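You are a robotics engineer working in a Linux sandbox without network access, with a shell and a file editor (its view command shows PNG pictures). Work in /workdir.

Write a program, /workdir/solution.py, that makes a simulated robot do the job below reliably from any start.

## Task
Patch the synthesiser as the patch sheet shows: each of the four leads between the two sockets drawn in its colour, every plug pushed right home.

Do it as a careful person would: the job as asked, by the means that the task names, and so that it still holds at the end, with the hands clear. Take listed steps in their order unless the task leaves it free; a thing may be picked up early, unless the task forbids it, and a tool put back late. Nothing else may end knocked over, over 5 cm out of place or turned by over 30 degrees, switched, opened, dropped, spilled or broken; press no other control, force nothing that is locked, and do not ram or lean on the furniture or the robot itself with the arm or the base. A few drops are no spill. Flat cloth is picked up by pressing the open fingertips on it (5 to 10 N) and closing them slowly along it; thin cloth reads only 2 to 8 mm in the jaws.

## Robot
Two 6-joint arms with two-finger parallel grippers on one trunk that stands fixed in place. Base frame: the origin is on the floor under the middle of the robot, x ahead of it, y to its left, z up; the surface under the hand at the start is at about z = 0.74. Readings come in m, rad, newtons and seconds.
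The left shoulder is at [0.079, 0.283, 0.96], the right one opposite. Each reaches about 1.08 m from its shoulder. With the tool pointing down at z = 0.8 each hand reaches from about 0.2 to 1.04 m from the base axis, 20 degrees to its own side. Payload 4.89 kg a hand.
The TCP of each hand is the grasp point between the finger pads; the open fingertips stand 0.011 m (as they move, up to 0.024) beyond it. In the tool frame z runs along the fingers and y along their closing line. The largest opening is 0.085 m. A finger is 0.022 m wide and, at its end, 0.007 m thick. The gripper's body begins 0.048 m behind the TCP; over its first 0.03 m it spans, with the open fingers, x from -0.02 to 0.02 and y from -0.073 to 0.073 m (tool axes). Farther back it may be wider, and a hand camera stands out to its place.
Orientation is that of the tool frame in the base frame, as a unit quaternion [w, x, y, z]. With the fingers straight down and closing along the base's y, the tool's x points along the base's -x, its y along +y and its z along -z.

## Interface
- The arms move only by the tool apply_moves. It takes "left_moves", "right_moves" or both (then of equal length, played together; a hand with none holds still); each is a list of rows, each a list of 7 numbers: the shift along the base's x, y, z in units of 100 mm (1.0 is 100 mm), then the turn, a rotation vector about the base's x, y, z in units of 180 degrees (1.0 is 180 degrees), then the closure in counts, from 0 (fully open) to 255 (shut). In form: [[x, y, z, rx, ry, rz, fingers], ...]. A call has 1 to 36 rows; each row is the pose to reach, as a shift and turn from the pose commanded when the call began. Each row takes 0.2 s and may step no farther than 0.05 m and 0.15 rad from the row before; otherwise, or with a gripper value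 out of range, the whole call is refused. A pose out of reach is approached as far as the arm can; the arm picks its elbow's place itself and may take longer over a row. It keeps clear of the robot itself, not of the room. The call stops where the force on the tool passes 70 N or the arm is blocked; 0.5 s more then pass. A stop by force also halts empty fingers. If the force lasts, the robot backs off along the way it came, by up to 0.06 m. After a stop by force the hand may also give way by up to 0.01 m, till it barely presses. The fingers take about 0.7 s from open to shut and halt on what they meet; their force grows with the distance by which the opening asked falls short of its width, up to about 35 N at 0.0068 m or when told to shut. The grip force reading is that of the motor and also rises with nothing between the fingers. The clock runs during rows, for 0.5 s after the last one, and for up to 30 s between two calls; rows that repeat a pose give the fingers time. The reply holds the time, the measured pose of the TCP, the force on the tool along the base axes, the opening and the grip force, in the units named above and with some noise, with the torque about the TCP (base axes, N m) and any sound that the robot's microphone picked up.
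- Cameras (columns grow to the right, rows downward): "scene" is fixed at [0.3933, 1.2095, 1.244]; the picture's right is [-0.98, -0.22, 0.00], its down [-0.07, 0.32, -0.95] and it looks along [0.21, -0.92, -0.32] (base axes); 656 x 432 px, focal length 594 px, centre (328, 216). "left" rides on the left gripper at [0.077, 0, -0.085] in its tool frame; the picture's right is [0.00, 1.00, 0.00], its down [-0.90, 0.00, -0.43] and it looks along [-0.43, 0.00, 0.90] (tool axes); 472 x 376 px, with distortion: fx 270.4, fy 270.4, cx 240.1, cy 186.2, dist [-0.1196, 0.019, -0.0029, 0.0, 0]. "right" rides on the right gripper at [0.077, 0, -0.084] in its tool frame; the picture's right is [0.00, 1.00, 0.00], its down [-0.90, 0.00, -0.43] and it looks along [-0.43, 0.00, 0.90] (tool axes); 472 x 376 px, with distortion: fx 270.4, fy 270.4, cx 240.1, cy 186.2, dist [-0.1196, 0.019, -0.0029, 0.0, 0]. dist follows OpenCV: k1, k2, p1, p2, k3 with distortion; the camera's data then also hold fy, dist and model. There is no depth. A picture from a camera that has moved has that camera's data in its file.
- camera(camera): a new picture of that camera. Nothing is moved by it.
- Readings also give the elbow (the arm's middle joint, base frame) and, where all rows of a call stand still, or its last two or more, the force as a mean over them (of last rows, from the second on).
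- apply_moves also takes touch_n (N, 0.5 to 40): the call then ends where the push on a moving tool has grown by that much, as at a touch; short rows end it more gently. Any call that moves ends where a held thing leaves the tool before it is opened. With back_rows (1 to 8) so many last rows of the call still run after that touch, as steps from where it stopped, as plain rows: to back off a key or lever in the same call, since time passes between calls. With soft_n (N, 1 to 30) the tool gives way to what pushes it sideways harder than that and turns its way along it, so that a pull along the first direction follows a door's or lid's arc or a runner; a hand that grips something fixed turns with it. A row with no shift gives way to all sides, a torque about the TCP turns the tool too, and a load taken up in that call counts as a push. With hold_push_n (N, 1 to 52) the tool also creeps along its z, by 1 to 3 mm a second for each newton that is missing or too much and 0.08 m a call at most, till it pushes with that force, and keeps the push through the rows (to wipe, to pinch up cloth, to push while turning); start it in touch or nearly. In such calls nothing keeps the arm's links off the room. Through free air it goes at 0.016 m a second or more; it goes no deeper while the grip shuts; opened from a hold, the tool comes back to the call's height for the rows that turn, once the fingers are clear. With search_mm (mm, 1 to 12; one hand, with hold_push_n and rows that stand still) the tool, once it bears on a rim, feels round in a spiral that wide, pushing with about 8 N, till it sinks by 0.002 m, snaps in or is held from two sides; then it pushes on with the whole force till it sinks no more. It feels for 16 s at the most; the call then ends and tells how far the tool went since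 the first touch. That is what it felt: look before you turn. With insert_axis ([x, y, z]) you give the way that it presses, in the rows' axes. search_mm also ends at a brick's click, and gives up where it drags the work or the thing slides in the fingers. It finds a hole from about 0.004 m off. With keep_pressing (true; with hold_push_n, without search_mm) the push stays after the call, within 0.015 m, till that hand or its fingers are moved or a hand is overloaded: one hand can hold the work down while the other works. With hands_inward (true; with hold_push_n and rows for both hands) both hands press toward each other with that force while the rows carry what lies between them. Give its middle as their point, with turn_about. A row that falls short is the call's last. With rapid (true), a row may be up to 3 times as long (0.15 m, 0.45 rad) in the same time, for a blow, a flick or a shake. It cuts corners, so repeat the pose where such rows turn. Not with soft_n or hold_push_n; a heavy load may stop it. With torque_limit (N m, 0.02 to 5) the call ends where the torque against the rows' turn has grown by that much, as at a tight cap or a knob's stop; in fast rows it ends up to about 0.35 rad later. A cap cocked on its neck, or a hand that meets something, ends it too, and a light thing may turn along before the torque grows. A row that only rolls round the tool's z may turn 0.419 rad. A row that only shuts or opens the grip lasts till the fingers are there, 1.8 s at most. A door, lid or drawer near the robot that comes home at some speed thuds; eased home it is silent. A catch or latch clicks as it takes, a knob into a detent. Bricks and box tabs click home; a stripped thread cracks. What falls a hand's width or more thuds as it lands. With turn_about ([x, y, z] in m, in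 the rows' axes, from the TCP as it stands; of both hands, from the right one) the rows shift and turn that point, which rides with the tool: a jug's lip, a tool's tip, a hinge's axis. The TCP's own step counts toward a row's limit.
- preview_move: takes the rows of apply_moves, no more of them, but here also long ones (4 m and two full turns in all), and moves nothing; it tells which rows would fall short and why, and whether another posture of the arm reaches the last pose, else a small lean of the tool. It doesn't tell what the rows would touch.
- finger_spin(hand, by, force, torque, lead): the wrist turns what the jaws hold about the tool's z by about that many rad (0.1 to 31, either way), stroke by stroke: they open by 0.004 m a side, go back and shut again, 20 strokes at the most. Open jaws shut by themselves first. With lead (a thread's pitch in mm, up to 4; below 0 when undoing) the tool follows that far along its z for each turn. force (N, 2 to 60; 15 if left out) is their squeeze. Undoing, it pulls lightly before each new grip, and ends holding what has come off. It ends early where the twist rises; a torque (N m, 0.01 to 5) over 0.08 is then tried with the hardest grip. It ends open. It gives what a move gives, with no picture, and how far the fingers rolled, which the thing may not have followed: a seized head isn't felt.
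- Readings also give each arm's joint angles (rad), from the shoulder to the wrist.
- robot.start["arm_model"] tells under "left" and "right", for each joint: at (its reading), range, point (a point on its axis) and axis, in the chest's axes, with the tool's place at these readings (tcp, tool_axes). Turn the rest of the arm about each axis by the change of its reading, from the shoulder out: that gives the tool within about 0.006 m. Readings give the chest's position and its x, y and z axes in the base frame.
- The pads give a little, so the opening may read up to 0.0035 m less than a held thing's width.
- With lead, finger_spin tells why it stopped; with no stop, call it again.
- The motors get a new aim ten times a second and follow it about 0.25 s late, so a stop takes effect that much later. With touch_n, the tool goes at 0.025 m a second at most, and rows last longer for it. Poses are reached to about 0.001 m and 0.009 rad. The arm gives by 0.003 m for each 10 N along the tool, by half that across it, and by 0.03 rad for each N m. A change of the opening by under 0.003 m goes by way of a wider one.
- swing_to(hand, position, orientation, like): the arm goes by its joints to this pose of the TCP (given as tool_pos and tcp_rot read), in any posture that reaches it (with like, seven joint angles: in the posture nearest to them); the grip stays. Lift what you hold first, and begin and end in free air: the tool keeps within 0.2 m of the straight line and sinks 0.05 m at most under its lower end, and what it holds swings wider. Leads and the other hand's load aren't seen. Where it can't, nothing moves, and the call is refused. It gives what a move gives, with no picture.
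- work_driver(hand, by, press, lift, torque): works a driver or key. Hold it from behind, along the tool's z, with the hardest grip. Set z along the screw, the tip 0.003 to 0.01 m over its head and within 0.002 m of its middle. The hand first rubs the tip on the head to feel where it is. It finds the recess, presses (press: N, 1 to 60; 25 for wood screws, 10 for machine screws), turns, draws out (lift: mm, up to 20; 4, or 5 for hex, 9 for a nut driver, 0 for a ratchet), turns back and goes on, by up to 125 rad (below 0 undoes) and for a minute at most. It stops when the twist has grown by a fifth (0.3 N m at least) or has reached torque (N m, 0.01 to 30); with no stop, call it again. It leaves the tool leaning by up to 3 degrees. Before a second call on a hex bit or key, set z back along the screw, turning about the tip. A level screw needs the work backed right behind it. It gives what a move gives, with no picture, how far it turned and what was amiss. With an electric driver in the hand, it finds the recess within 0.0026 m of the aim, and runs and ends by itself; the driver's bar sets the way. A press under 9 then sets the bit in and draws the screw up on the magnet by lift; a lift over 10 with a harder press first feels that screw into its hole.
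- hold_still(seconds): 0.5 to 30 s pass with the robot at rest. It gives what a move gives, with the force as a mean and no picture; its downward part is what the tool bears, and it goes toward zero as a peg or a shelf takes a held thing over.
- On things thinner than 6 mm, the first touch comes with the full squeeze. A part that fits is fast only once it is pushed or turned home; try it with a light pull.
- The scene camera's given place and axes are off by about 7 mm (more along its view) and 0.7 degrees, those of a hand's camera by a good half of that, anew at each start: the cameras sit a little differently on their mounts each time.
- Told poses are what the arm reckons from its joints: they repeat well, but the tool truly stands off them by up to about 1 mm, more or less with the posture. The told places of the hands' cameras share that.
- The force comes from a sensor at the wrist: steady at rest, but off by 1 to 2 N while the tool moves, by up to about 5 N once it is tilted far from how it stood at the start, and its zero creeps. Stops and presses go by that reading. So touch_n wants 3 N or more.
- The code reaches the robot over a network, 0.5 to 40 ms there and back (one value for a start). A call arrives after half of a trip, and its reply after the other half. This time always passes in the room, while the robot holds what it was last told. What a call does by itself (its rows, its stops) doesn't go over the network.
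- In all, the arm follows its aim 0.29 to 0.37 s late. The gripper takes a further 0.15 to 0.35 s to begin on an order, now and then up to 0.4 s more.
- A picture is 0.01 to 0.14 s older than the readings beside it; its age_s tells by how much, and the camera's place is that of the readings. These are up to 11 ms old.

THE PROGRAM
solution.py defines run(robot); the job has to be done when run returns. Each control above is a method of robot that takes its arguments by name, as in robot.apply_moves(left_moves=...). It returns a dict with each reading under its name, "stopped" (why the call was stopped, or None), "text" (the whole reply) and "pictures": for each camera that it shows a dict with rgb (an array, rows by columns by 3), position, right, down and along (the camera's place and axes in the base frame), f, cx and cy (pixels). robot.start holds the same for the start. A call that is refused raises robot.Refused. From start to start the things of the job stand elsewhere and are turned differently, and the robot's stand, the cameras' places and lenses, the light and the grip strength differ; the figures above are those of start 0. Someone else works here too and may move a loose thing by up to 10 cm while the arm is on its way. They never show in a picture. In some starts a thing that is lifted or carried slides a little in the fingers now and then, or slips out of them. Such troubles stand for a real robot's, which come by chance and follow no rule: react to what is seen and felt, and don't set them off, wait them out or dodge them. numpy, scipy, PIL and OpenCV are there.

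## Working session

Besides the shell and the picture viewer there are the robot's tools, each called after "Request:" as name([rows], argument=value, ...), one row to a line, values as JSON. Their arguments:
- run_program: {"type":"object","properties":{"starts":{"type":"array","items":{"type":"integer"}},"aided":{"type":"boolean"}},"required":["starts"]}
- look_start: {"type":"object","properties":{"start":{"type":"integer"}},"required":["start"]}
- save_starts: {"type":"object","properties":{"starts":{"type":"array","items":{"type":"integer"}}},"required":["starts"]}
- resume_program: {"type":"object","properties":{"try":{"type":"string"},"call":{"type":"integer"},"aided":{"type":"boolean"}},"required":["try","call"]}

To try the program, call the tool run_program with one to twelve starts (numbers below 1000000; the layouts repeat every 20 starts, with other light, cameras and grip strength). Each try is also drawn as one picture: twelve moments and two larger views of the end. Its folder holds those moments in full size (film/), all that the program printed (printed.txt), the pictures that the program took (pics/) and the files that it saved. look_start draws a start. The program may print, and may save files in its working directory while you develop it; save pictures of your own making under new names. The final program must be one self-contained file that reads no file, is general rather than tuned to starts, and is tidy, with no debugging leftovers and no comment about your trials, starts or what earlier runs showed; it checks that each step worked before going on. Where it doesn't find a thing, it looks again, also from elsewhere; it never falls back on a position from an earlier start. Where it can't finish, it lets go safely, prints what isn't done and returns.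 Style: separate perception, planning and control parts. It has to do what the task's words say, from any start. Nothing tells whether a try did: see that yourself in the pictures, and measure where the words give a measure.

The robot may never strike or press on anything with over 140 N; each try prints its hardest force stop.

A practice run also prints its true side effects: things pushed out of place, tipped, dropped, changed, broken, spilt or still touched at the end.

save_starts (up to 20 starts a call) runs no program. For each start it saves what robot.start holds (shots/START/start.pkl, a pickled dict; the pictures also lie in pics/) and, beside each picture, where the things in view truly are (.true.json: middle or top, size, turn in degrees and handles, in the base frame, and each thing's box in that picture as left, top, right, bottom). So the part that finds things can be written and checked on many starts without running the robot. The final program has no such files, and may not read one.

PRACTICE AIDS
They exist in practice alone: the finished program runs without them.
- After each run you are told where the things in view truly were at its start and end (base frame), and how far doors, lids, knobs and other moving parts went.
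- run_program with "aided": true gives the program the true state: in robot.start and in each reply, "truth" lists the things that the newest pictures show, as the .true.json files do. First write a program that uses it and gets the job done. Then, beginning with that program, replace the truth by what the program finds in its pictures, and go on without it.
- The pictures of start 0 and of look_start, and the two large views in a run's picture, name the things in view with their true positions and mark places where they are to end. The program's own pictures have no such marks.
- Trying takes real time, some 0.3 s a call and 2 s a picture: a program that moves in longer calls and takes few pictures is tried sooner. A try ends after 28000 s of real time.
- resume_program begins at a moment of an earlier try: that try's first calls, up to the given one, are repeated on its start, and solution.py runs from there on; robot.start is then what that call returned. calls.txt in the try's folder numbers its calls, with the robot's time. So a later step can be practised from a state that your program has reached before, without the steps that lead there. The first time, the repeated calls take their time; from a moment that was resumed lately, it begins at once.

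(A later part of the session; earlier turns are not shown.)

Request:
run_program(starts=[26,36,23,32,25,104,207,308], aided=true)

```text
start 26: the program ran to its end; ended at 71 s after 47 calls; force stops 0; side effects: none; picture: runs/007_start26/film.png
truly, at the start (base frame, m): blue patch lead middle [0.602, 0.134, 0.743]; blue jack plug middle [0.709, 0.128, 0.747], turned 73.0 degrees; blue jack plug middle [0.693, 0.076, 0.747], turned 73.0 degrees; yellow patch lead middle [0.632, -0.033, 0.743]; yellow jack plug middle [0.733, 0.004, 0.747], turned 96.0 degrees; yellow jack plug middle [0.739, -0.049, 0.747], turned 96.0 degrees; green patch lead middle [0.613, -0.2, 0.745]; green jack plug middle [0.693, -0.129, 0.747], turned 117.0 degrees; green jack plug middle [0.719, -0.177, 0.747], turned 117.0 degrees; red patch lead middle [0.61, -0.246, 0.744]; red jack plug middle [0.717, -0.237, 0.747], turned 79.0 degrees; red jack plug middle [0.708, -0.292, 0.747], turned 79.0 degrees; synthesiser gain knob middle [0.874, -0.214, 0.822], turned to 135.0 degrees (shut 0.0, open 270.0); synthesiser rate knob middle [0.882, 0.109, 0.822], turned to 135.0 degrees (shut 0.0, open 270.0); synthesiser tune knob middle [0.88, 0.052, 0.822], turned to 135.0 degrees (shut 0.0, open 270.0); synthesiser decay knob middle [0.875, -0.157, 0.822], turned to 135.0 degrees (shut 0.0, open 270.0)
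truly, at the end (base frame, m): blue patch lead middle [0.602, 0.134, 0.743]; blue jack plug middle [0.709, 0.128, 0.747], turned 73.0 degrees; blue jack plug middle [0.693, 0.076, 0.747], turned 73.0 degrees; yellow patch lead middle [0.632, -0.033, 0.743]; yellow jack plug middle [0.733, 0.004, 0.747], turned 96.0 degrees; yellow jack plug middle [0.739, -0.049, 0.747], turned 96.0 degrees; green patch lead middle [0.571, -0.269, 0.745]; green jack plug middle [0.637, -0.209, 0.751], turned -35.0 degrees; green jack plug middle [0.668, -0.223, 0.747], turned -72.0 degrees; red patch lead middle [0.487, -0.324, 0.745]; red jack plug middle [0.602, -0.285, 0.751], turned 110.0 degrees; red jack plug middle [0.573, -0.38, 0.747], turned 80.0 degrees; synthesiser decay knob middle [0.875, -0.157, 0.822], turned to 135.0 degrees (shut 0.0, open 270.0); synthesiser gain knob middle [0.874, -0.214, 0.822], turned to 135.0 degrees (shut 0.0, open 270.0); synthesiser peak knob middle [0.876, -0.107, 0.822], turned to 135.0 degrees (shut 0.0, open 270.0); synthesiser cutoff knob middle [0.878, -0.054, 0.822], turned to 135.0 degrees (shut 0.0, open 270.0)
truly, parts that move: synthesiser gain knob turns from 0 (shut) to 270 (open) degrees: 135 at the start, 135 to 135 on the way, 135 at the end; synthesiser rate knob turns from 0 (shut) to 270 (open) degrees: 135 at the start, 135 to 135 on the way, 135 at the end; synthesiser tune knob turns from 0 (shut) to 270 (open) degrees: 135 at the start, 135 to 135 on the way, 135 at the end; synthesiser decay knob turns from 0 (shut) to 270 (open) degrees: 135 at the start, 135 to 135 on the way, 135 at the end; synthesiser shape knob turns from 0 (shut) to 270 (open) degrees: 135 at the start, 135 to 135 on the way, 135 at the end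; synthesiser cutoff knob turns from 0 (shut) to 270 (open) degrees: 135 at the start, 135 to 135 on the way, 135 at the end; synthesiser peak knob turns from 0 (shut) to 270 (open) degrees: 135 at the start, 135 to 135 on the way, 135 at the end
2 above red jack plug [0.717, -0.237, 0.747] 79.0 88 tool [-10.3  56.   59. ]
      12 above red jack plug [0.708, -0.292, 0.747] 79.0 90 tool [-11.9   0.2  59. ]
r down 40.9 [0.6967, -0.29, 0.7653] [ 0.5 -0.3 -0.2] F [-0.7, -0.3, 0.3] T [0.03, -0.09, 0.01] w 0.0284 0.1 
r shut 42.2 [0.6967, -0.29, 0.7653] [ 0.5 -0.3 -0.2] F [-0.4, -0.1, 0.4] T [0.0, -0.06, 0.01] w 0.014 31.1 
      13 shut red jack plug [0.717, -0.237, 0.747] 79.0 88 tool [-9.9 55.9 18.3]
      13 shut red jack plug [0.708, -0.292, 0.747] 79.0 90 tool [-11.5   0.2  18.3]
r lift 43.5 [0.6964, -0.29, 0.8153] [ 0.2 -0.3 -0.2] F [-1.1, 0.5, 0.0] T [-0.07, -0.17, -0.01] w 0.014 30.9 
      14 held red jack plug [0.718, -0.235, 0.747] 80.0 87 tool [-10.8  58.1  68.3]
      14 held red jack plug [0.708, -0.292, 0.797] 79.0 90 tool [-11.8   0.2  18.3]
r lift 49.9 [0.696, -0.2898, 1.1755] [-0.2 -0.1  0. ] F [-0.6, 0.4, -0.1] T [-0.07, -0.1, 0.0] w 0.014 30.6 
      15 held red jack plug [0.579, -0.326, 0.864] -94.0 10 tool [116.2 -37.3 311.7]
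      15 held red jack plug [0.707, -0.29, 1.157] 90.0 90 tool [-11.   -0.2  18.5]
r carry 53.6 [0.6754, -0.3076, 1.1202] [-0.3  0.1  0.2] F [-0.7, 0.5, 0.3] T [-0.06, -0.13, 0.0] w 0.014 30.7 
r carry 56.1 [0.6753, -0.3077, 1.0598] [-0.4 -0.  -0.2] F [-0.9, 0.4, 0.1] T [-0.05, -0.14, 0.0] w 0.014 30.8 
      16 held red jack plug [0.592, -0.289, 0.774] -109.0 20 tool [ 82.8  17.8 286. ]
      16 held red jack plug [0.687, -0.307, 1.041] 90.0 90 tool [-11.7   0.7  18.8]
r carry 59.1 [0.5755, -0.306, 1.0348] [-0.2 -0.1 -0.2] F [-0.2, 0.4, 0.3] T [-0.07, -0.06, 0.01] w 0.014 30.4 
r carry 61.4 [0.5556, -0.3058, 0.9601] [-0.1 -0.2  0.1] F [-1.2, 0.2, 0.2] T [-0.06, -0.19, 0.01] w 0.014 31.0 
      17 held red jack plug [0.592, -0.289, 0.774] -109.0 20 tool [-36.7  16.6 186.1]
      17 held red jack plug [0.567, -0.306, 0.942] 90.0 90 tool [-11.4  -0.2  18.1]
r carry 66.4 [0.5545, -0.3758, 0.7703] [ 0.  -0.2  0.3] F [-0.5, 0.4, 0.3] T [-0.07, -0.08, 0.01] w 0.014 30.7 
      18 held red jack plug [0.592, -0.288, 0.774] -109.0 21 tool [-37.1  88.   -3.6]
      18 held red jack plug [0.566, -0.376, 0.752] 90.0 90 tool [-11.5  -0.2  18.3]
r open 67.9 [0.5544, -0.3758, 0.7703] [-0.1 -0.2  0.3] F [-0.4, 0.4, 0.6] T [-0.07, -0.07, 0.01] w 0.0284 0.0 
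r up 69.0 [0.5541, -0.3755, 0.8297] [-0.4  0.1 -0.3] F [-0.4, 0.8, -0.1] T [-0.12, -0.05, -0.02] w 0.0284 0.1 
r over 71.4 [0.6417, -0.1766, 1.0578] [-0.3 -0.1  0.2] F [-0.8, 0.7, -0.4] T [-0.08, -0.1, 0.01] w 0.0852 0.0

start 36: the program ran to its end; ended at 70 s after 47 calls; force stops 0; side effects: none; picture: runs/007_start36/film.png
truly, at the start (base frame, m): blue patch lead middle [0.491, 0.256, 0.743]; blue jack plug middle [0.593, 0.224, 0.747], turned 58.0 degrees; blue jack plug middle [0.565, 0.178, 0.747], turned 58.0 degrees; yellow patch lead middle [0.557, 0.034, 0.743]; yellow jack plug middle [0.651, 0.085, 0.747], turned 104.0 degrees; yellow jack plug middle [0.664, 0.033, 0.747], turned 104.0 degrees; green patch lead middle [0.493, -0.051, 0.743]; green jack plug middle [0.608, -0.033, 0.747], turned 85.0 degrees; green jack plug middle [0.583, -0.097, 0.747], turned 85.0 degrees; red patch lead middle [0.53, -0.131, 0.745]; red jack plug middle [0.635, -0.151, 0.747], turned 65.0 degrees; red jack plug middle [0.614, -0.199, 0.747], turned 65.0 degrees; synthesiser rate knob middle [0.784, 0.191, 0.822], turned to 135.0 degrees (shut 0.0, open 270.0); synthesiser gain knob middle [0.786, -0.132, 0.822], turned to 135.0 degrees (shut 0.0, open 270.0); synthesiser decay knob middle [0.786, -0.075, 0.822], turned to 135.0 degrees (shut 0.0, open 270.0); synthesiser peak knob middle [0.785, -0.025, 0.822], turned to 135.0 degrees (shut 0.0, open 270.0)
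truly, at the end (base frame, m): blue patch lead middle [0.491, 0.256, 0.743]; blue jack plug middle [0.593, 0.224, 0.747], turned 58.0 degrees; blue jack plug middle [0.565, 0.178, 0.747], turned 58.0 degrees; yellow patch lead middle [0.557, 0.034, 0.743]; yellow jack plug middle [0.651, 0.085, 0.747], turned 104.0 degrees; yellow jack plug middle [0.664, 0.033, 0.747], turned 104.0 degrees; green patch lead middle [0.508, -0.113, 0.743]; green jack plug middle [0.604, -0.037, 0.747], turned 116.0 degrees; green jack plug middle [0.614, -0.162, 0.747], turned 84.0 degrees; red patch lead middle [0.374, -0.266, 0.744]; red jack plug middle [0.476, -0.227, 0.747], turned 92.0 degrees; red jack plug middle [0.479, -0.3, 0.747], turned 89.0 degrees; synthesiser decay knob middle [0.786, -0.075, 0.822], turned to 135.0 degrees (shut 0.0, open 270.0); synthesiser gain knob middle [0.786, -0.132, 0.822], turned to 135.0 degrees (shut 0.0, open 270.0); synthesiser peak knob middle [0.785, -0.025, 0.822], turned to 135.0 degrees (shut 0.0, open 270.0); synthesiser cutoff knob middle [0.785, 0.028, 0.822], turned to 135.0 degrees (shut 0.0, open 270.0)
truly, parts that move: synthesiser rate knob turns from 0 (shut) to 270 (open) degrees: 135 at the start, 135 to 135 on the way, 135 at the end; synthesiser gain knob turns from 0 (shut) to 270 (open) degrees: 135 at the start, 135 to 135 on the way, 135 at the end; synthesiser decay knob turns from 0 (shut) to 270 (open) degrees: 135 at the start, 135 to 135 on the way, 135 at the end; synthesiser peak knob turns from 0 (shut) to 270 (open) degrees: 135 at the start, 135 to 135 on the way, 135 at the end; synthesiser tune knob turns from 0 (shut) to 270 (open) degrees: 135 at the start, 135 to 135 on the way, 135 at the end; synthesiser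 shape knob turns from 0 (shut) to 270 (open) degrees: 135 at the start, 135 to 135 on the way, 135 at the end; synthesiser cutoff knob turns from 0 (shut) to 270 (open) degrees: 135 at the start, 135 to 135 on the way, 135 at the end
9 0.1 
      12 above red jack plug [0.635, -0.151, 0.747] 65.0 90 tool [-11.5  52.1  58.3]
      12 above red jack plug [0.614, -0.199, 0.747] 65.0 90 tool [-12.6  -0.3  58.4]
r down 40.2 [0.6033, -0.1938, 0.7656] [0.2 0.1 0.1] F [-0.4, 0.4, 1.0] T [-0.05, -0.06, 0.01] w 0.0279 0.1 
r shut 41.7 [0.6032, -0.1938, 0.7655] [0.1 0.1 0. ] F [0.1, 0.5, 0.9] T [-0.06, 0.02, 0.01] w 0.0141 21.9 
      13 shut red jack plug [0.635, -0.151, 0.747] 65.0 90 tool [-10.9  52.2  18.5]
      13 shut red jack plug [0.614, -0.199, 0.747] 65.0 90 tool [-12.   -0.2  18.5]
r lift 42.9 [0.6032, -0.194, 0.8154] [ 0.1 -0.1 -0.1] F [0.0, 0.9, -0.3] T [-0.13, -0.01, -0.02] w 0.0141 21.9 
      14 held red jack plug [0.636, -0.15, 0.747] 65.0 90 tool [-11.4  53.7  68.4]
      14 held red jack plug [0.614, -0.199, 0.797] 65.0 90 tool [-11.9   0.   18.4]
r lift 49.2 [0.6028, -0.1935, 1.1754] [-0.3  0.4 -0.1] F [0.1, 0.3, -0.1] T [-0.05, -0.02, -0.01] w 0.0135 21.2 
      15 held red jack plug [0.509, -0.168, 0.861] -103.0 6 tool [ 93.1  26.5 314.5]
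      15 held red jack plug [0.614, -0.193, 1.157] 90.0 90 tool [-11.2   0.5  18.4]
r carry 52.9 [0.5879, -0.2296, 1.1202] [-0.1  0.4  0.2] F [0.1, 0.2, 0.4] T [-0.03, 0.0, 0.0] w 0.0135 21.6 
r carry 55.3 [0.5884, -0.2294, 1.0599] [ 0.4  0.6 -0.1] F [-0.3, 0.3, 0.5] T [-0.06, -0.06, 0.01] w 0.0135 21.8 
      16 held red jack plug [0.505, -0.222, 0.775] -120.0 17 tool [ 82.8   8.3 285.1]
      16 held red jack plug [0.6, -0.23, 1.042] 90.0 90 tool [-11.6  -0.6  17.9]
r carry 58.2 [0.4879, -0.2297, 1.0346] [-0.1  0.3 -0.4] F [0.7, 0.4, 0.5] T [-0.04, 0.08, -0.01] w 0.0135 21.8 
r carry 60.4 [0.4679, -0.2294, 0.9605] [-0.1  0.6  0.5] F [0.2, 0.0, 0.4] T [0.01, 0.02, 0.02] w 0.0135 21.6 
      17 held red jack plug [0.477, -0.216, 0.752] -160.0 74 tool [ -9.6  13.8 208.5]
      17 held red jack plug [0.48, -0.229, 0.943] 90.0 92 tool [-12.1   0.4  17.5]
r carry 65.3 [0.4679, -0.2996, 0.7699] [-0.1  0.4 -0.1] F [0.0, 0.2, 0.4] T [-0.03, 0.01, 0.01] w 0.0135 21.2 
      18 held red jack plug [0.476, -0.227, 0.747] 92.0 90 tool [-8.4 72.6 22.7]
      18 held red jack plug [0.48, -0.3, 0.751] 90.0 91 tool [-12.1  -0.4  18.9]
r open 66.5 [0.4679, -0.2996, 0.7699] [-0.1  0.4 -0.1] F [0.1, 0.4, 0.3] T [-0.06, 0.0, 0.0] w 0.0288 0.2 
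r up 67.6 [0.4677, -0.2997, 0.8303] [-0.3  0.3  0.3] F [-0.1, 0.3, 0.0] T [-0.04, -0.01, -0.01] w 0.0288 0.1 
r over 69.8 [0.5516, -0.1, 1.058] [-0.5 -0.   0.4] F [-0.3, 0.0, -0.2] T [-0.01, -0.05, -0.01] w 0.0852 0.2

start 23: the program ran to its end; ended at 69 s after 47 calls; force stops 0; side effects: none; picture: runs/007_start23/film.png
truly, at the start (base frame, m): blue patch lead middle [0.586, 0.147, 0.743]; blue jack plug middle [0.691, 0.125, 0.747], turned 64.0 degrees; blue jack plug middle [0.667, 0.077, 0.747], turned 64.0 degrees; yellow patch lead middle [0.63, -0.013, 0.743]; yellow jack plug middle [0.732, 0.02, 0.747], turned 94.0 degrees; yellow jack plug middle [0.736, -0.034, 0.747], turned 94.0 degrees; green patch lead middle [0.632, -0.109, 0.746]; green jack plug middle [0.74, -0.08, 0.747], turned 91.0 degrees; green jack plug middle [0.731, -0.135, 0.747], turned 93.0 degrees; red patch lead middle [0.622, -0.19, 0.745]; red jack plug middle [0.724, -0.202, 0.747], turned 67.0 degrees; red jack plug middle [0.716, -0.246, 0.747], turned 74.0 degrees; synthesiser rate knob middle [0.888, 0.12, 0.822], turned to 135.0 degrees (shut 0.0, open 270.0); synthesiser tune knob middle [0.886, 0.063, 0.822], turned to 135.0 degrees (shut 0.0, open 270.0); synthesiser shape knob middle [0.883, 0.006, 0.822], turned to 135.0 degrees (shut 0.0, open 270.0); synthesiser cutoff knob middle [0.881, -0.043, 0.822], turned to 135.0 degrees (shut 0.0, open 270.0)
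truly, at the end (base frame, m): blue patch lead middle [0.586, 0.147, 0.743]; blue jack plug middle [0.691, 0.125, 0.747], turned 64.0 degrees; blue jack plug middle [0.667, 0.077, 0.747], turned 64.0 degrees; yellow patch lead middle [0.63, -0.013, 0.743]; yellow jack plug middle [0.732, 0.02, 0.747], turned 94.0 degrees; yellow jack plug middle [0.736, -0.034, 0.747], turned 94.0 degrees; green patch lead middle [0.56, -0.232, 0.745]; green jack plug middle [0.642, -0.171, 0.75], turned -41.0 degrees; green jack plug middle [0.649, -0.214, 0.747], turned -92.0 degrees; red patch lead middle [0.467, -0.309, 0.744]; red jack plug middle [0.58, -0.282, 0.747], turned 88.0 degrees; red jack plug middle [0.559, -0.355, 0.748], turned 87.0 degrees; synthesiser decay knob middle [0.876, -0.146, 0.822], turned to 135.0 degrees (shut 0.0, open 270.0); synthesiser gain knob middle [0.874, -0.203, 0.822], turned to 135.0 degrees (shut 0.0, open 270.0); synthesiser peak knob middle [0.879, -0.097, 0.822], turned to 135.0 degrees (shut 0.0, open 270.0); synthesiser cutoff knob middle [0.881, -0.043, 0.822], turned to 135.0 degrees (shut 0.0, open 270.0)
truly, parts that move: synthesiser rate knob turns from 0 (shut) to 270 (open) degrees: 135 at the start, 135 to 135 on the way, 135 at the end; synthesiser tune knob turns from 0 (shut) to 270 (open) degrees: 135 at the start, 135 to 135 on the way, 135 at the end; synthesiser shape knob turns from 0 (shut) to 270 (open) degrees: 135 at the start, 135 to 135 on the way, 135 at the end; synthesiser cutoff knob turns from 0 (shut) to 270 (open) degrees: 135 at the start, 135 to 135 on the way, 135 at the end; synthesiser peak knob turns from 0 (shut) to 270 (open) degrees: 135 at the start, 135 to 135 on the way, 135 at the end;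 synthesiser decay knob turns from 0 (shut) to 270 (open) degrees: 135 at the start, 135 to 135 on the way, 135 at the end; synthesiser gain knob turns from 0 (shut) to 270 (open) degrees: 135 at the start, 135 to 135 on the way, 135 at the end
     12 above red jack plug [0.724, -0.202, 0.747] 67.0 89 tool [-7.3 44.8 58.7]
      12 above red jack plug [0.716, -0.246, 0.747] 74.0 90 tool [-11.9   0.3  58.7]
r down 39.5 [0.7046, -0.2429, 0.7657] [ 0.1 -0.2  0.2] F [0.2, 0.4, 0.7] T [-0.06, 0.02, -0.03] w 0.0285 0.0 
r shut 40.9 [0.7046, -0.2429, 0.7655] [ 0.1 -0.2  0. ] F [0.0, -0.2, 0.4] T [0.03, -0.01, -0.02] w 0.0141 33.3 
      13 shut red jack plug [0.724, -0.202, 0.747] 67.0 89 tool [-7.2 44.7 18.5]
      13 shut red jack plug [0.716, -0.246, 0.747] 74.0 90 tool [-11.8   0.2  18.5]
r lift 42.2 [0.7047, -0.2428, 0.8152] [ 0.2 -0.1 -0.3] F [0.1, -0.1, -0.4] T [0.02, 0.01, -0.03] w 0.0141 33.1 
      14 held red jack plug [0.725, -0.2, 0.747] 66.0 86 tool [-7.4 46.7 68.2]
      14 held red jack plug [0.716, -0.246, 0.797] 74.0 90 tool [-11.7   0.1  18.2]
r lift 48.4 [0.7045, -0.2427, 1.1756] [ 0.  -0.   0.1] F [-0.1, 0.0, -0.7] T [0.01, -0.01, -0.01] w 0.0141 33.3 
      15 held red jack plug [0.622, -0.224, 0.857] -105.0 3 tool [ 82.5  17.9 318.6]
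      15 held red jack plug [0.717, -0.243, 1.157] 90.0 90 tool [-12.5  -0.3  18.6]
r carry 52.5 [0.6707, -0.2908, 1.1202] [-0.5  0.   0.2] F [0.0, -0.2, 0.4] T [0.04, -0.01, -0.02] w 0.0141 34.2 
r carry 54.9 [0.6712, -0.2909, 1.0601] [ 0.  -0.1  0.1] F [0.4, -0.7, 0.7] T [0.12, 0.05, 0.0] w 0.0141 33.8 
      16 held red jack plug [0.576, -0.287, 0.774] -105.0 18 tool [ 95.2   3.1 286.1]
      16 held red jack plug [0.683, -0.291, 1.042] 90.0 90 tool [-11.8  -0.1  18.1]
r carry 57.8 [0.5712, -0.2853, 1.035] [-0.1  0.3  0. ] F [1.0, -0.6, 0.1] T [0.1, 0.13, 0.0] w 0.0141 33.9 
r carry 60.0 [0.5512, -0.2843, 0.9602] [-0.1  0.2  0.2] F [0.1, -0.5, 0.3] T [0.08, 0.03, -0.01] w 0.0141 33.7 
      17 held red jack plug [0.549, -0.272, 0.753] -178.0 73 tool [  2.2  11.9 207.2]
      17 held red jack plug [0.563, -0.285, 0.942] 90.0 90 tool [-11.8  -0.7  18.2]
r carry 64.9 [0.5467, -0.3548, 0.7696] [-1.  -0.4 -0.4] F [0.3, -0.4, 0.7] T [0.08, 0.05, -0.01] w 0.0141 33.8 
      18 held red jack plug [0.58, -0.282, 0.747] 88.0 90 tool [-33.2  72.8  22.7]
      18 held red jack plug [0.559, -0.355, 0.751] 90.0 90 tool [-12.3  -0.2  18.6]
r open 66.1 [0.5467, -0.3548, 0.7696] [-1.  -0.4 -0.4] F [0.3, -0.1, 0.1] T [0.02, 0.07, -0.01] w 0.0285 0.1 
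r up 67.2 [0.5472, -0.3547, 0.8294] [-0.5 -0.3 -0.6] F [0.3, -0.8, -0.4] T [0.11, 0.05, -0.04] w 0.0285 0.1 
r over 69.4 [0.6423, -0.1572, 1.0579] [0.2 0.1 0.3] F [-0.6, -1.7, 0.1] T [0.24, -0.11, -0.06] w 0.0851 0.0

start 32: the program ran to its end; ended at 75 s after 47 calls; force stops 0; side effects: none; picture: runs/007_start32/film.png
truly, at the start (base frame, m): blue patch lead middle [0.624, 0.299, 0.743]; blue jack plug middle [0.731, 0.308, 0.747], turned 80.0 degrees; blue jack plug middle [0.722, 0.254, 0.747], turned 80.0 degrees; yellow patch lead middle [0.632, 0.097, 0.743]; yellow jack plug middle [0.713, 0.168, 0.747], turned 117.0 degrees; yellow jack plug middle [0.737, 0.12, 0.747], turned 117.0 degrees; green patch lead middle [0.631, -0.046, 0.743]; green jack plug middle [0.718, 0.016, 0.747], turned 111.0 degrees; green jack plug middle [0.738, -0.034, 0.747], turned 113.0 degrees; red patch lead middle [0.568, -0.138, 0.743]; red jack plug middle [0.646, -0.062, 0.747], turned 122.0 degrees; red jack plug middle [0.674, -0.117, 0.747], turned 115.0 degrees; synthesiser gain knob middle [0.877, -0.066, 0.822], turned to 135.0 degrees (shut 0.0, open 270.0); synthesiser decay knob middle [0.879, -0.009, 0.822], turned to 135.0 degrees (shut 0.0, open 270.0); synthesiser peak knob middle [0.881, 0.04, 0.822], turned to 135.0 degrees (shut 0.0, open 270.0); synthesiser cutoff knob middle [0.883, 0.094, 0.822], turned to 135.0 degrees (shut 0.0, open 270.0)
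truly, at the end (base frame, m): blue patch lead middle [0.624, 0.299, 0.743]; blue jack plug middle [0.731, 0.308, 0.747], turned 80.0 degrees; blue jack plug middle [0.722, 0.254, 0.747], turned 80.0 degrees; yellow patch lead middle [0.632, 0.097, 0.743]; yellow jack plug middle [0.713, 0.168, 0.747], turned 117.0 degrees; yellow jack plug middle [0.737, 0.12, 0.747], turned 117.0 degrees; green patch lead middle [0.631, -0.047, 0.743]; green jack plug middle [0.718, 0.016, 0.747], turned 111.0 degrees; green jack plug middle [0.738, -0.034, 0.747], turned 113.0 degrees; red patch lead middle [0.459, -0.194, 0.744]; red jack plug middle [0.561, -0.158, 0.747], turned 91.0 degrees; red jack plug middle [0.565, -0.222, 0.747], turned 90.0 degrees; synthesiser decay knob middle [0.879, -0.009, 0.822], turned to 135.0 degrees (shut 0.0, open 270.0); synthesiser gain knob middle [0.877, -0.066, 0.822], turned to 135.0 degrees (shut 0.0, open 270.0); synthesiser peak knob middle [0.881, 0.04, 0.822], turned to 135.0 degrees (shut 0.0, open 270.0); synthesiser cutoff knob middle [0.883, 0.094, 0.822], turned to 135.0 degrees (shut 0.0, open 270.0)
truly, parts that move: synthesiser gain knob turns from 0 (shut) to 270 (open) degrees: 135 at the start, 135 to 135 on the way, 135 at the end; synthesiser decay knob turns from 0 (shut) to 270 (open) degrees: 135 at the start, 135 to 135 on the way, 135 at the end; synthesiser peak knob turns from 0 (shut) to 270 (open) degrees: 135 at the start, 135 to 135 on the way, 135 at the end; synthesiser cutoff knob turns from 0 (shut) to 270 (open) degrees: 135 at the start, 135 to 135 on the way, 135 at the end; synthesiser rate knob turns from 0 (shut) to 270 (open) degrees: 135 at the start, 135 to 135 on the way, 135 at the end;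 synthesiser tune knob turns from 0 (shut) to 270 (open) degrees: 135 at the start, 135 to 135 on the way, 135 at the end; synthesiser shape knob turns from 0 (shut) to 270 (open) degrees: 135 at the start, 135 to 135 on the way, 135 at the end
0.01] w 0.0288 0.1 
      12 above red jack plug [0.646, -0.062, 0.747] 122.0 89 tool [-8.7 60.6 58.5]
      12 above red jack plug [0.674, -0.117, 0.747] 115.0 90 tool [-10.7  -1.1  58.6]
r down 44.3 [0.6639, -0.1206, 0.7661] [0.8 1.5 0.6] F [-0.6, -1.2, 1.1] T [0.17, -0.08, 0.02] w 0.0288 0.1 
r shut 45.8 [0.6639, -0.1205, 0.7663] [0.8 1.6 0.8] F [-1.0, -0.8, 1.7] T [0.14, -0.13, 0.02] w 0.0141 40.2 
      13 shut red jack plug [0.646, -0.063, 0.747] 122.0 89 tool [-8.1 59.7 19.2]
      13 shut red jack plug [0.674, -0.116, 0.747] 115.0 91 tool [-11.   -0.2  19.3]
r lift 47.1 [0.6637, -0.1207, 0.8157] [0.6 1.4 0.2] F [-0.1, -0.9, -0.1] T [0.13, -0.04, 0.0] w 0.0141 39.9 
      14 held red jack plug [0.645, -0.061, 0.747] 122.0 89 tool [-8.3 62.2 68.6]
      14 held red jack plug [0.673, -0.116, 0.797] 115.0 91 tool [-10.4   0.4  18.7]
r lift 53.5 [0.6636, -0.121, 1.1756] [0.5 1.1 0.1] F [0.3, -0.7, -0.5] T [0.1, 0.01, 0.01] w 0.0141 40.2 
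      15 held red jack plug [0.593, -0.097, 0.859] -106.0 7 tool [ 69.3  25.4 316.8]
      15 held red jack plug [0.674, -0.121, 1.157] 90.0 90 tool [-10.5   0.1  18.6]
r carry 57.2 [0.677, -0.1556, 1.121] [0.6 1.7 1. ] F [-0.2, -1.0, 0.4] T [0.15, -0.05, 0.0] w 0.0141 40.1 
r carry 59.7 [0.6775, -0.1559, 1.0609] [1.1 1.4 0.9] F [-0.8, -1.2, -0.3] T [0.16, -0.13, 0.02] w 0.0141 39.3 
      16 held red jack plug [0.589, -0.153, 0.775] -112.0 16 tool [ 87.3   4.2 286.2]
      16 held red jack plug [0.688, -0.156, 1.042] 90.0 90 tool [-10.6  -0.   18.9]
r carry 62.6 [0.5774, -0.1523, 1.0357] [0.9 1.5 0.7] F [0.0, -0.9, -0.5] T [0.13, -0.02, 0.01] w 0.0141 39.7 
r carry 64.9 [0.5571, -0.1519, 0.9606] [0.6 1.2 0.6] F [-0.5, -0.9, 0.0] T [0.12, -0.08, 0.01] w 0.0141 39.5 
      17 held red jack plug [0.563, -0.145, 0.751] -154.0 76 tool [ -6.8   7.7 209.5]
      17 held red jack plug [0.568, -0.152, 0.941] 90.0 90 tool [-11.   -0.   19.6]
r carry 69.8 [0.5549, -0.2214, 0.7705] [0.9 1.7 0.5] F [-0.1, 0.2, 0.1] T [-0.04, 0.0, 0.01] w 0.0141 40.0 
      18 held red jack plug [0.561, -0.158, 0.747] 91.0 90 tool [-6.2 63.6 23. ]
      18 held red jack plug [0.566, -0.222, 0.751] 90.0 91 tool [-11.1  -0.5  19.5]
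r open 71.1 [0.5551, -0.2214, 0.7702] [1.1 1.7 0.2] F [-0.5, 0.1, 0.3] T [-0.01, -0.07, 0.02] w 0.0284 0.1 
r up 72.2 [0.5547, -0.2217, 0.831] [0.7 1.4 1. ] F [-0.7, -1.3, 0.2] T [0.18, -0.11, 0.01] w 0.0284 0.1 
r over 75.4 [0.6463, -0.0252, 1.0579] [ 1.3 -0.3  0.3] F [-1.5, -0.8, 0.3] T [0.13, -0.23, -0.02] w 0.0851 0.1

start 25: the program ran to its end; ended at 69 s after 47 calls; force stops 0; side effects: none; picture: runs/007_start25/film.png
truly, at the start (base frame, m): blue patch lead middle [0.467, 0.13, 0.743]; blue jack plug middle [0.573, 0.144, 0.747], turned 83.0 degrees; blue jack plug middle [0.567, 0.09, 0.747], turned 83.0 degrees; yellow patch lead middle [0.524, 0.015, 0.743]; yellow jack plug middle [0.626, 0.049, 0.747], turned 95.0 degrees; yellow jack plug middle [0.63, -0.005, 0.747], turned 95.0 degrees; green patch lead middle [0.536, -0.152, 0.743]; green jack plug middle [0.62, -0.084, 0.747], turned 115.0 degrees; green jack plug middle [0.642, -0.133, 0.747], turned 114.0 degrees; red patch lead middle [0.479, -0.24, 0.743]; red jack plug middle [0.577, -0.193, 0.747], turned 102.0 degrees; red jack plug middle [0.585, -0.243, 0.747], turned 103.0 degrees; synthesiser gain knob middle [0.78, -0.158, 0.822], turned to 135.0 degrees (shut 0.0, open 270.0); synthesiser decay knob middle [0.778, -0.101, 0.822], turned to 135.0 degrees (shut 0.0, open 270.0); synthesiser peak knob middle [0.777, -0.051, 0.822], turned to 135.0 degrees (shut 0.0, open 270.0); synthesiser rate knob middle [0.769, 0.165, 0.822], turned to 135.0 degrees (shut 0.0, open 270.0)
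truly, at the end (base frame, m): blue patch lead middle [0.467, 0.13, 0.743]; blue jack plug middle [0.573, 0.144, 0.747], turned 83.0 degrees; blue jack plug middle [0.567, 0.09, 0.747], turned 83.0 degrees; yellow patch lead middle [0.524, 0.015, 0.743]; yellow jack plug middle [0.626, 0.049, 0.747], turned 95.0 degrees; yellow jack plug middle [0.63, -0.005, 0.747], turned 95.0 degrees; green patch lead middle [0.536, -0.152, 0.743]; green jack plug middle [0.62, -0.084, 0.747], turned 115.0 degrees; green jack plug middle [0.642, -0.134, 0.747], turned 114.0 degrees; red patch lead middle [0.374, -0.309, 0.744]; red jack plug middle [0.473, -0.265, 0.747], turned 95.0 degrees; red jack plug middle [0.482, -0.336, 0.747], turned 92.0 degrees; synthesiser decay knob middle [0.778, -0.101, 0.822], turned to 135.0 degrees (shut 0.0, open 270.0); synthesiser gain knob middle [0.78, -0.158, 0.822], turned to 135.0 degrees (shut 0.0, open 270.0); synthesiser peak knob middle [0.777, -0.051, 0.822], turned to 135.0 degrees (shut 0.0, open 270.0); synthesiser cutoff knob middle [0.775, 0.002, 0.822], turned to 135.0 degrees (shut 0.0, open 270.0)
truly, parts that move: synthesiser gain knob turns from 0 (shut) to 270 (open) degrees: 135 at the start, 135 to 135 on the way, 135 at the end; synthesiser decay knob turns from 0 (shut) to 270 (open) degrees: 135 at the start, 135 to 135 on the way, 135 at the end; synthesiser peak knob turns from 0 (shut) to 270 (open) degrees: 135 at the start, 135 to 135 on the way, 135 at the end; synthesiser rate knob turns from 0 (shut) to 270 (open) degrees: 135 at the start, 135 to 135 on the way, 135 at the end; synthesiser tune knob turns from 0 (shut) to 270 (open) degrees: 135 at the start, 135 to 135 on the way, 135 at the end; synthesiser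 shape knob turns from 0 (shut) to 270 (open) degrees: 135 at the start, 135 to 135 on the way, 135 at the end; synthesiser cutoff knob turns from 0 (shut) to 270 (open) degrees: 135 at the start, 135 to 135 on the way, 135 at the end
ve red jack plug [0.577, -0.193, 0.747] 102.0 90 tool [-15.8  50.5  58.8]
      12 above red jack plug [0.585, -0.243, 0.747] 103.0 90 tool [-12.2   0.   58.7]
r down 39.8 [0.5734, -0.2462, 0.7656] [ 0.1 -0.5  0.1] F [-1.0, -0.2, 0.0] T [0.04, -0.15, 0.01] w 0.028 0.1 
r shut 41.2 [0.5735, -0.2462, 0.7655] [ 0.2 -0.5  0. ] F [-0.8, -0.6, 0.4] T [0.08, -0.14, 0.02] w 0.014 31.8 
      13 shut red jack plug [0.577, -0.193, 0.747] 102.0 90 tool [-15.5  51.   18.5]
      13 shut red jack plug [0.585, -0.243, 0.747] 103.0 90 tool [-11.9   0.5  18.5]
r lift 42.5 [0.5734, -0.2463, 0.8157] [ 0.1 -0.6  0.2] F [-0.5, -0.2, -0.7] T [0.03, -0.09, -0.01] w 0.014 32.2 
      14 held red jack plug [0.576, -0.191, 0.747] 102.0 90 tool [-14.9  53.3  68.7]
      14 held red jack plug [0.585, -0.243, 0.797] 103.0 90 tool [-12.    0.6  18.7]
r lift 48.8 [0.5732, -0.246, 1.1758] [-0.1 -0.3  0.3] F [-0.8, -0.2, -1.1] T [0.02, -0.15, 0.0] w 0.014 31.9 
      15 held red jack plug [0.492, -0.236, 0.859] -103.0 3 tool [ 81.8  10.2 316.6]
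      15 held red jack plug [0.585, -0.245, 1.157] 90.0 90 tool [-11.8   1.   18.8]
r carry 52.2 [0.5869, -0.2628, 1.1201] [ 0.1 -0.4  0.1] F [-0.3, 0.1, -0.4] T [-0.01, -0.08, 0.01] w 0.014 31.6 
r carry 54.7 [0.5868, -0.263, 1.06] [-0.  -0.6  0. ] F [-0.1, -0.6, -0.6] T [0.08, -0.03, 0.02] w 0.014 31.5 
      16 held red jack plug [0.502, -0.258, 0.775] -113.0 16 tool [ 85.4   5.2 284.8]
      16 held red jack plug [0.599, -0.262, 1.042] 90.0 90 tool [-12.2   1.   18. ]
r carry 57.6 [0.4873, -0.2661, 1.0349] [ 0.4 -0.2 -0.1] F [-0.1, 0.1, 0.3] T [-0.02, -0.03, 0.0] w 0.014 32.1 
r carry 59.8 [0.4676, -0.2671, 0.9603] [ 0.7 -0.5  0.3] F [0.1, 0.0, -0.2] T [-0.01, 0.01, 0.01] w 0.014 31.9 
      17 held red jack plug [0.474, -0.253, 0.752] -155.0 74 tool [ -6.   14.1 208.3]
      17 held red jack plug [0.479, -0.267, 0.942] 90.0 90 tool [-11.4   0.1  18.3]
r carry 64.7 [0.4696, -0.3367, 0.7706] [ 0.2 -0.1  0.6] F [0.1, 0.0, 0.3] T [-0.01, 0.02, 0.0] w 0.014 32.2 
      18 held red jack plug [0.473, -0.265, 0.747] 95.0 90 tool [-3.5 71.7 23.6]
      18 held red jack plug [0.482, -0.336, 0.752] 90.0 90 tool [-12.4   0.7  18.6]
r open 66.2 [0.4696, -0.3367, 0.7705] [ 0.2 -0.1  0.5] F [-0.5, -0.1, 0.4] T [0.01, -0.08, 0.0] w 0.0284 0.1 
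r up 67.2 [0.4693, -0.3367, 0.8303] [-0.1 -0.1  0.3] F [-0.9, -0.7, -0.7] T [0.09, -0.14, 0.0] w 0.0284 0.0 
r over 69.4 [0.5466, -0.1351, 1.0573] [ 0.2 -0.2 -0.3] F [0.1, 0.4, -0.8] T [-0.04, 0.01, 0.0] w 0.0848 0.1

start 104: the program ran to its end; ended at 69 s after 47 calls; force stops 0; side effects: none; picture: runs/007_start104/film.png
truly, at the start (base frame, m): blue patch lead middle [0.557, 0.295, 0.743]; blue jack plug middle [0.663, 0.28, 0.747], turned 68.0 degrees; blue jack plug middle [0.643, 0.23, 0.747], turned 68.0 degrees; yellow patch lead middle [0.573, 0.124, 0.743]; yellow jack plug middle [0.676, 0.153, 0.747], turned 92.0 degrees; yellow jack plug middle [0.677, 0.099, 0.747], turned 92.0 degrees; green patch lead middle [0.543, -0.019, 0.743]; green jack plug middle [0.635, 0.035, 0.747], turned 106.0 degrees; green jack plug middle [0.65, -0.016, 0.747], turned 106.0 degrees; red patch lead middle [0.521, -0.117, 0.743]; red jack plug middle [0.621, -0.078, 0.747], turned 97.0 degrees; red jack plug middle [0.627, -0.132, 0.747], turned 97.0 degrees; synthesiser rate knob middle [0.817, 0.228, 0.822], turned to 135.0 degrees (shut 0.0, open 270.0); synthesiser tune knob middle [0.819, 0.171, 0.822], turned to 135.0 degrees (shut 0.0, open 270.0); synthesiser shape knob middle [0.82, 0.114, 0.822], turned to 135.0 degrees (shut 0.0, open 270.0); synthesiser gain knob middle [0.826, -0.095, 0.822], turned to 135.0 degrees (shut 0.0, open 270.0)
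truly, at the end (base frame, m): blue patch lead middle [0.557, 0.295, 0.743]; blue jack plug middle [0.663, 0.28, 0.747], turned 68.0 degrees; blue jack plug middle [0.643, 0.23, 0.747], turned 68.0 degrees; yellow patch lead middle [0.573, 0.124, 0.743]; yellow jack plug middle [0.676, 0.153, 0.747], turned 92.0 degrees; yellow jack plug middle [0.677, 0.099, 0.747], turned 92.0 degrees; green patch lead middle [0.543, -0.019, 0.743]; green jack plug middle [0.635, 0.035, 0.747], turned 106.0 degrees; green jack plug middle [0.65, -0.016, 0.747], turned 106.0 degrees; red patch lead middle [0.422, -0.245, 0.744]; red jack plug middle [0.522, -0.203, 0.747], turned 94.0 degrees; red jack plug middle [0.529, -0.274, 0.747], turned 90.0 degrees; synthesiser decay knob middle [0.825, -0.038, 0.822], turned to 135.0 degrees (shut 0.0, open 270.0); synthesiser gain knob middle [0.826, -0.095, 0.822], turned to 135.0 degrees (shut 0.0, open 270.0); synthesiser peak knob middle [0.823, 0.012, 0.822], turned to 135.0 degrees (shut 0.0, open 270.0); synthesiser cutoff knob middle [0.822, 0.065, 0.822], turned to 135.0 degrees (shut 0.0, open 270.0)
truly, parts that move: synthesiser rate knob turns from 0 (shut) to 270 (open) degrees: 135 at the start, 135 to 135 on the way, 135 at the end; synthesiser tune knob turns from 0 (shut) to 270 (open) degrees: 135 at the start, 135 to 135 on the way, 135 at the end; synthesiser shape knob turns from 0 (shut) to 270 (open) degrees: 135 at the start, 135 to 135 on the way, 135 at the end; synthesiser gain knob turns from 0 (shut) to 270 (open) degrees: 135 at the start, 135 to 135 on the way, 135 at the end; synthesiser cutoff knob turns from 0 (shut) to 270 (open) degrees: 135 at the start, 135 to 135 on the way, 135 at the end; synthesiser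 peak knob turns from 0 (shut) to 270 (open) degrees: 135 at the start, 135 to 135 on the way, 135 at the end; synthesiser decay knob turns from 0 (shut) to 270 (open) degrees: 135 at the start, 135 to 135 on the way, 135 at the end
e red jack plug [0.621, -0.078, 0.747] 97.0 90 tool [-12.3  54.4  58.4]
      12 above red jack plug [0.627, -0.132, 0.747] 97.0 90 tool [-11.9   0.1  58.4]
r down 39.4 [0.615, -0.1336, 0.7653] [-0.1 -0.1 -0.2] F [-0.3, -0.1, 0.8] T [0.01, -0.02, -0.01] w 0.0288 0.0 
r shut 40.8 [0.615, -0.1336, 0.7652] [-0.1 -0.1 -0.3] F [0.1, -0.1, 0.4] T [0.01, 0.02, 0.0] w 0.0141 24.8 
      13 shut red jack plug [0.621, -0.078, 0.747] 97.0 90 tool [-12.9  54.4  18.1]
      13 shut red jack plug [0.628, -0.132, 0.747] 97.0 90 tool [-13.1  -0.   18.2]
r lift 42.0 [0.615, -0.1336, 0.8159] [-0.1 -0.1  0.4] F [0.2, 0.1, -0.2] T [-0.02, 0.02, -0.02] w 0.0141 24.3 
      14 held red jack plug [0.621, -0.076, 0.747] 96.0 90 tool [-13.1  56.5  68.8]
      14 held red jack plug [0.628, -0.132, 0.798] 97.0 90 tool [-13.1  -0.   17.9]
r lift 48.2 [0.6148, -0.1336, 1.1755] [-0.3 -0.1  0. ] F [0.0, 0.4, -0.3] T [-0.06, -0.01, -0.01] w 0.0141 24.8 
      15 held red jack plug [0.534, -0.116, 0.86] -103.0 4 tool [ 81.4  17.8 315.3]
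      15 held red jack plug [0.627, -0.133, 1.157] 90.0 90 tool [-12.2   0.6  18.5]
r carry 52.2 [0.6335, -0.199, 1.1202] [-0.3  0.4  0.2] F [0.2, 0.2, 0.3] T [-0.03, 0.02, 0.0] w 0.0141 24.8 
r carry 54.6 [0.6338, -0.1992, 1.0598] [-0.   0.2 -0.2] F [0.0, 0.1, 0.4] T [-0.02, -0.01, -0.01] w 0.0141 25.0 
      16 held red jack plug [0.553, -0.199, 0.774] -108.0 18 tool [ 81.4   0.4 285.6]
      16 held red jack plug [0.646, -0.199, 1.042] 90.0 90 tool [-12.2   0.2  17.8]
r carry 57.5 [0.5337, -0.2025, 1.0348] [-0.2  0.4 -0.2] F [0.3, 0.1, -0.1] T [-0.01, 0.04, -0.01] w 0.0141 25.0 
r carry 59.6 [0.5136, -0.2037, 0.9598] [-0.3 -0.1 -0.2] F [0.1, 0.0, 0.7] T [-0.01, 0.01, -0.01] w 0.0141 24.1 
      17 held red jack plug [0.522, -0.192, 0.752] -150.0 73 tool [ -8.   11.7 207.8]
      17 held red jack plug [0.526, -0.203, 0.942] 90.0 90 tool [-12.4   0.7  17.8]
r carry 64.5 [0.5159, -0.2735, 0.7701] [-0.5  0.1  0.1] F [-0.2, 0.1, 0.8] T [-0.01, -0.03, 0.0] w 0.0141 24.5 
      18 held red jack plug [0.522, -0.203, 0.747] 94.0 90 tool [-6.2 70.5 23.1]
      18 held red jack plug [0.529, -0.273, 0.752] 90.0 90 tool [-13.1   0.5  18.1]
r open 65.9 [0.5159, -0.2735, 0.7701] [-0.5  0.1  0.1] F [0.2, 0.1, 0.7] T [-0.03, 0.03, -0.01] w 0.0285 0.1 
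r up 66.9 [0.516, -0.2737, 0.8295] [-0.4 -0.1 -0.5] F [-0.2, -0.1, -0.2] T [0.02, -0.03, -0.01] w 0.0285 0.0 
r over 69.1 [0.5928, -0.0715, 1.0577] [-0.6  0.4  0.1] F [-0.1, -0.4, 0.9] T [0.09, -0.05, -0.05] w 0.0851 0.0

start 207: the program ran to its end; ended at 71 s after 47 calls; force stops 0; side effects: none; picture: runs/007_start207/film.png
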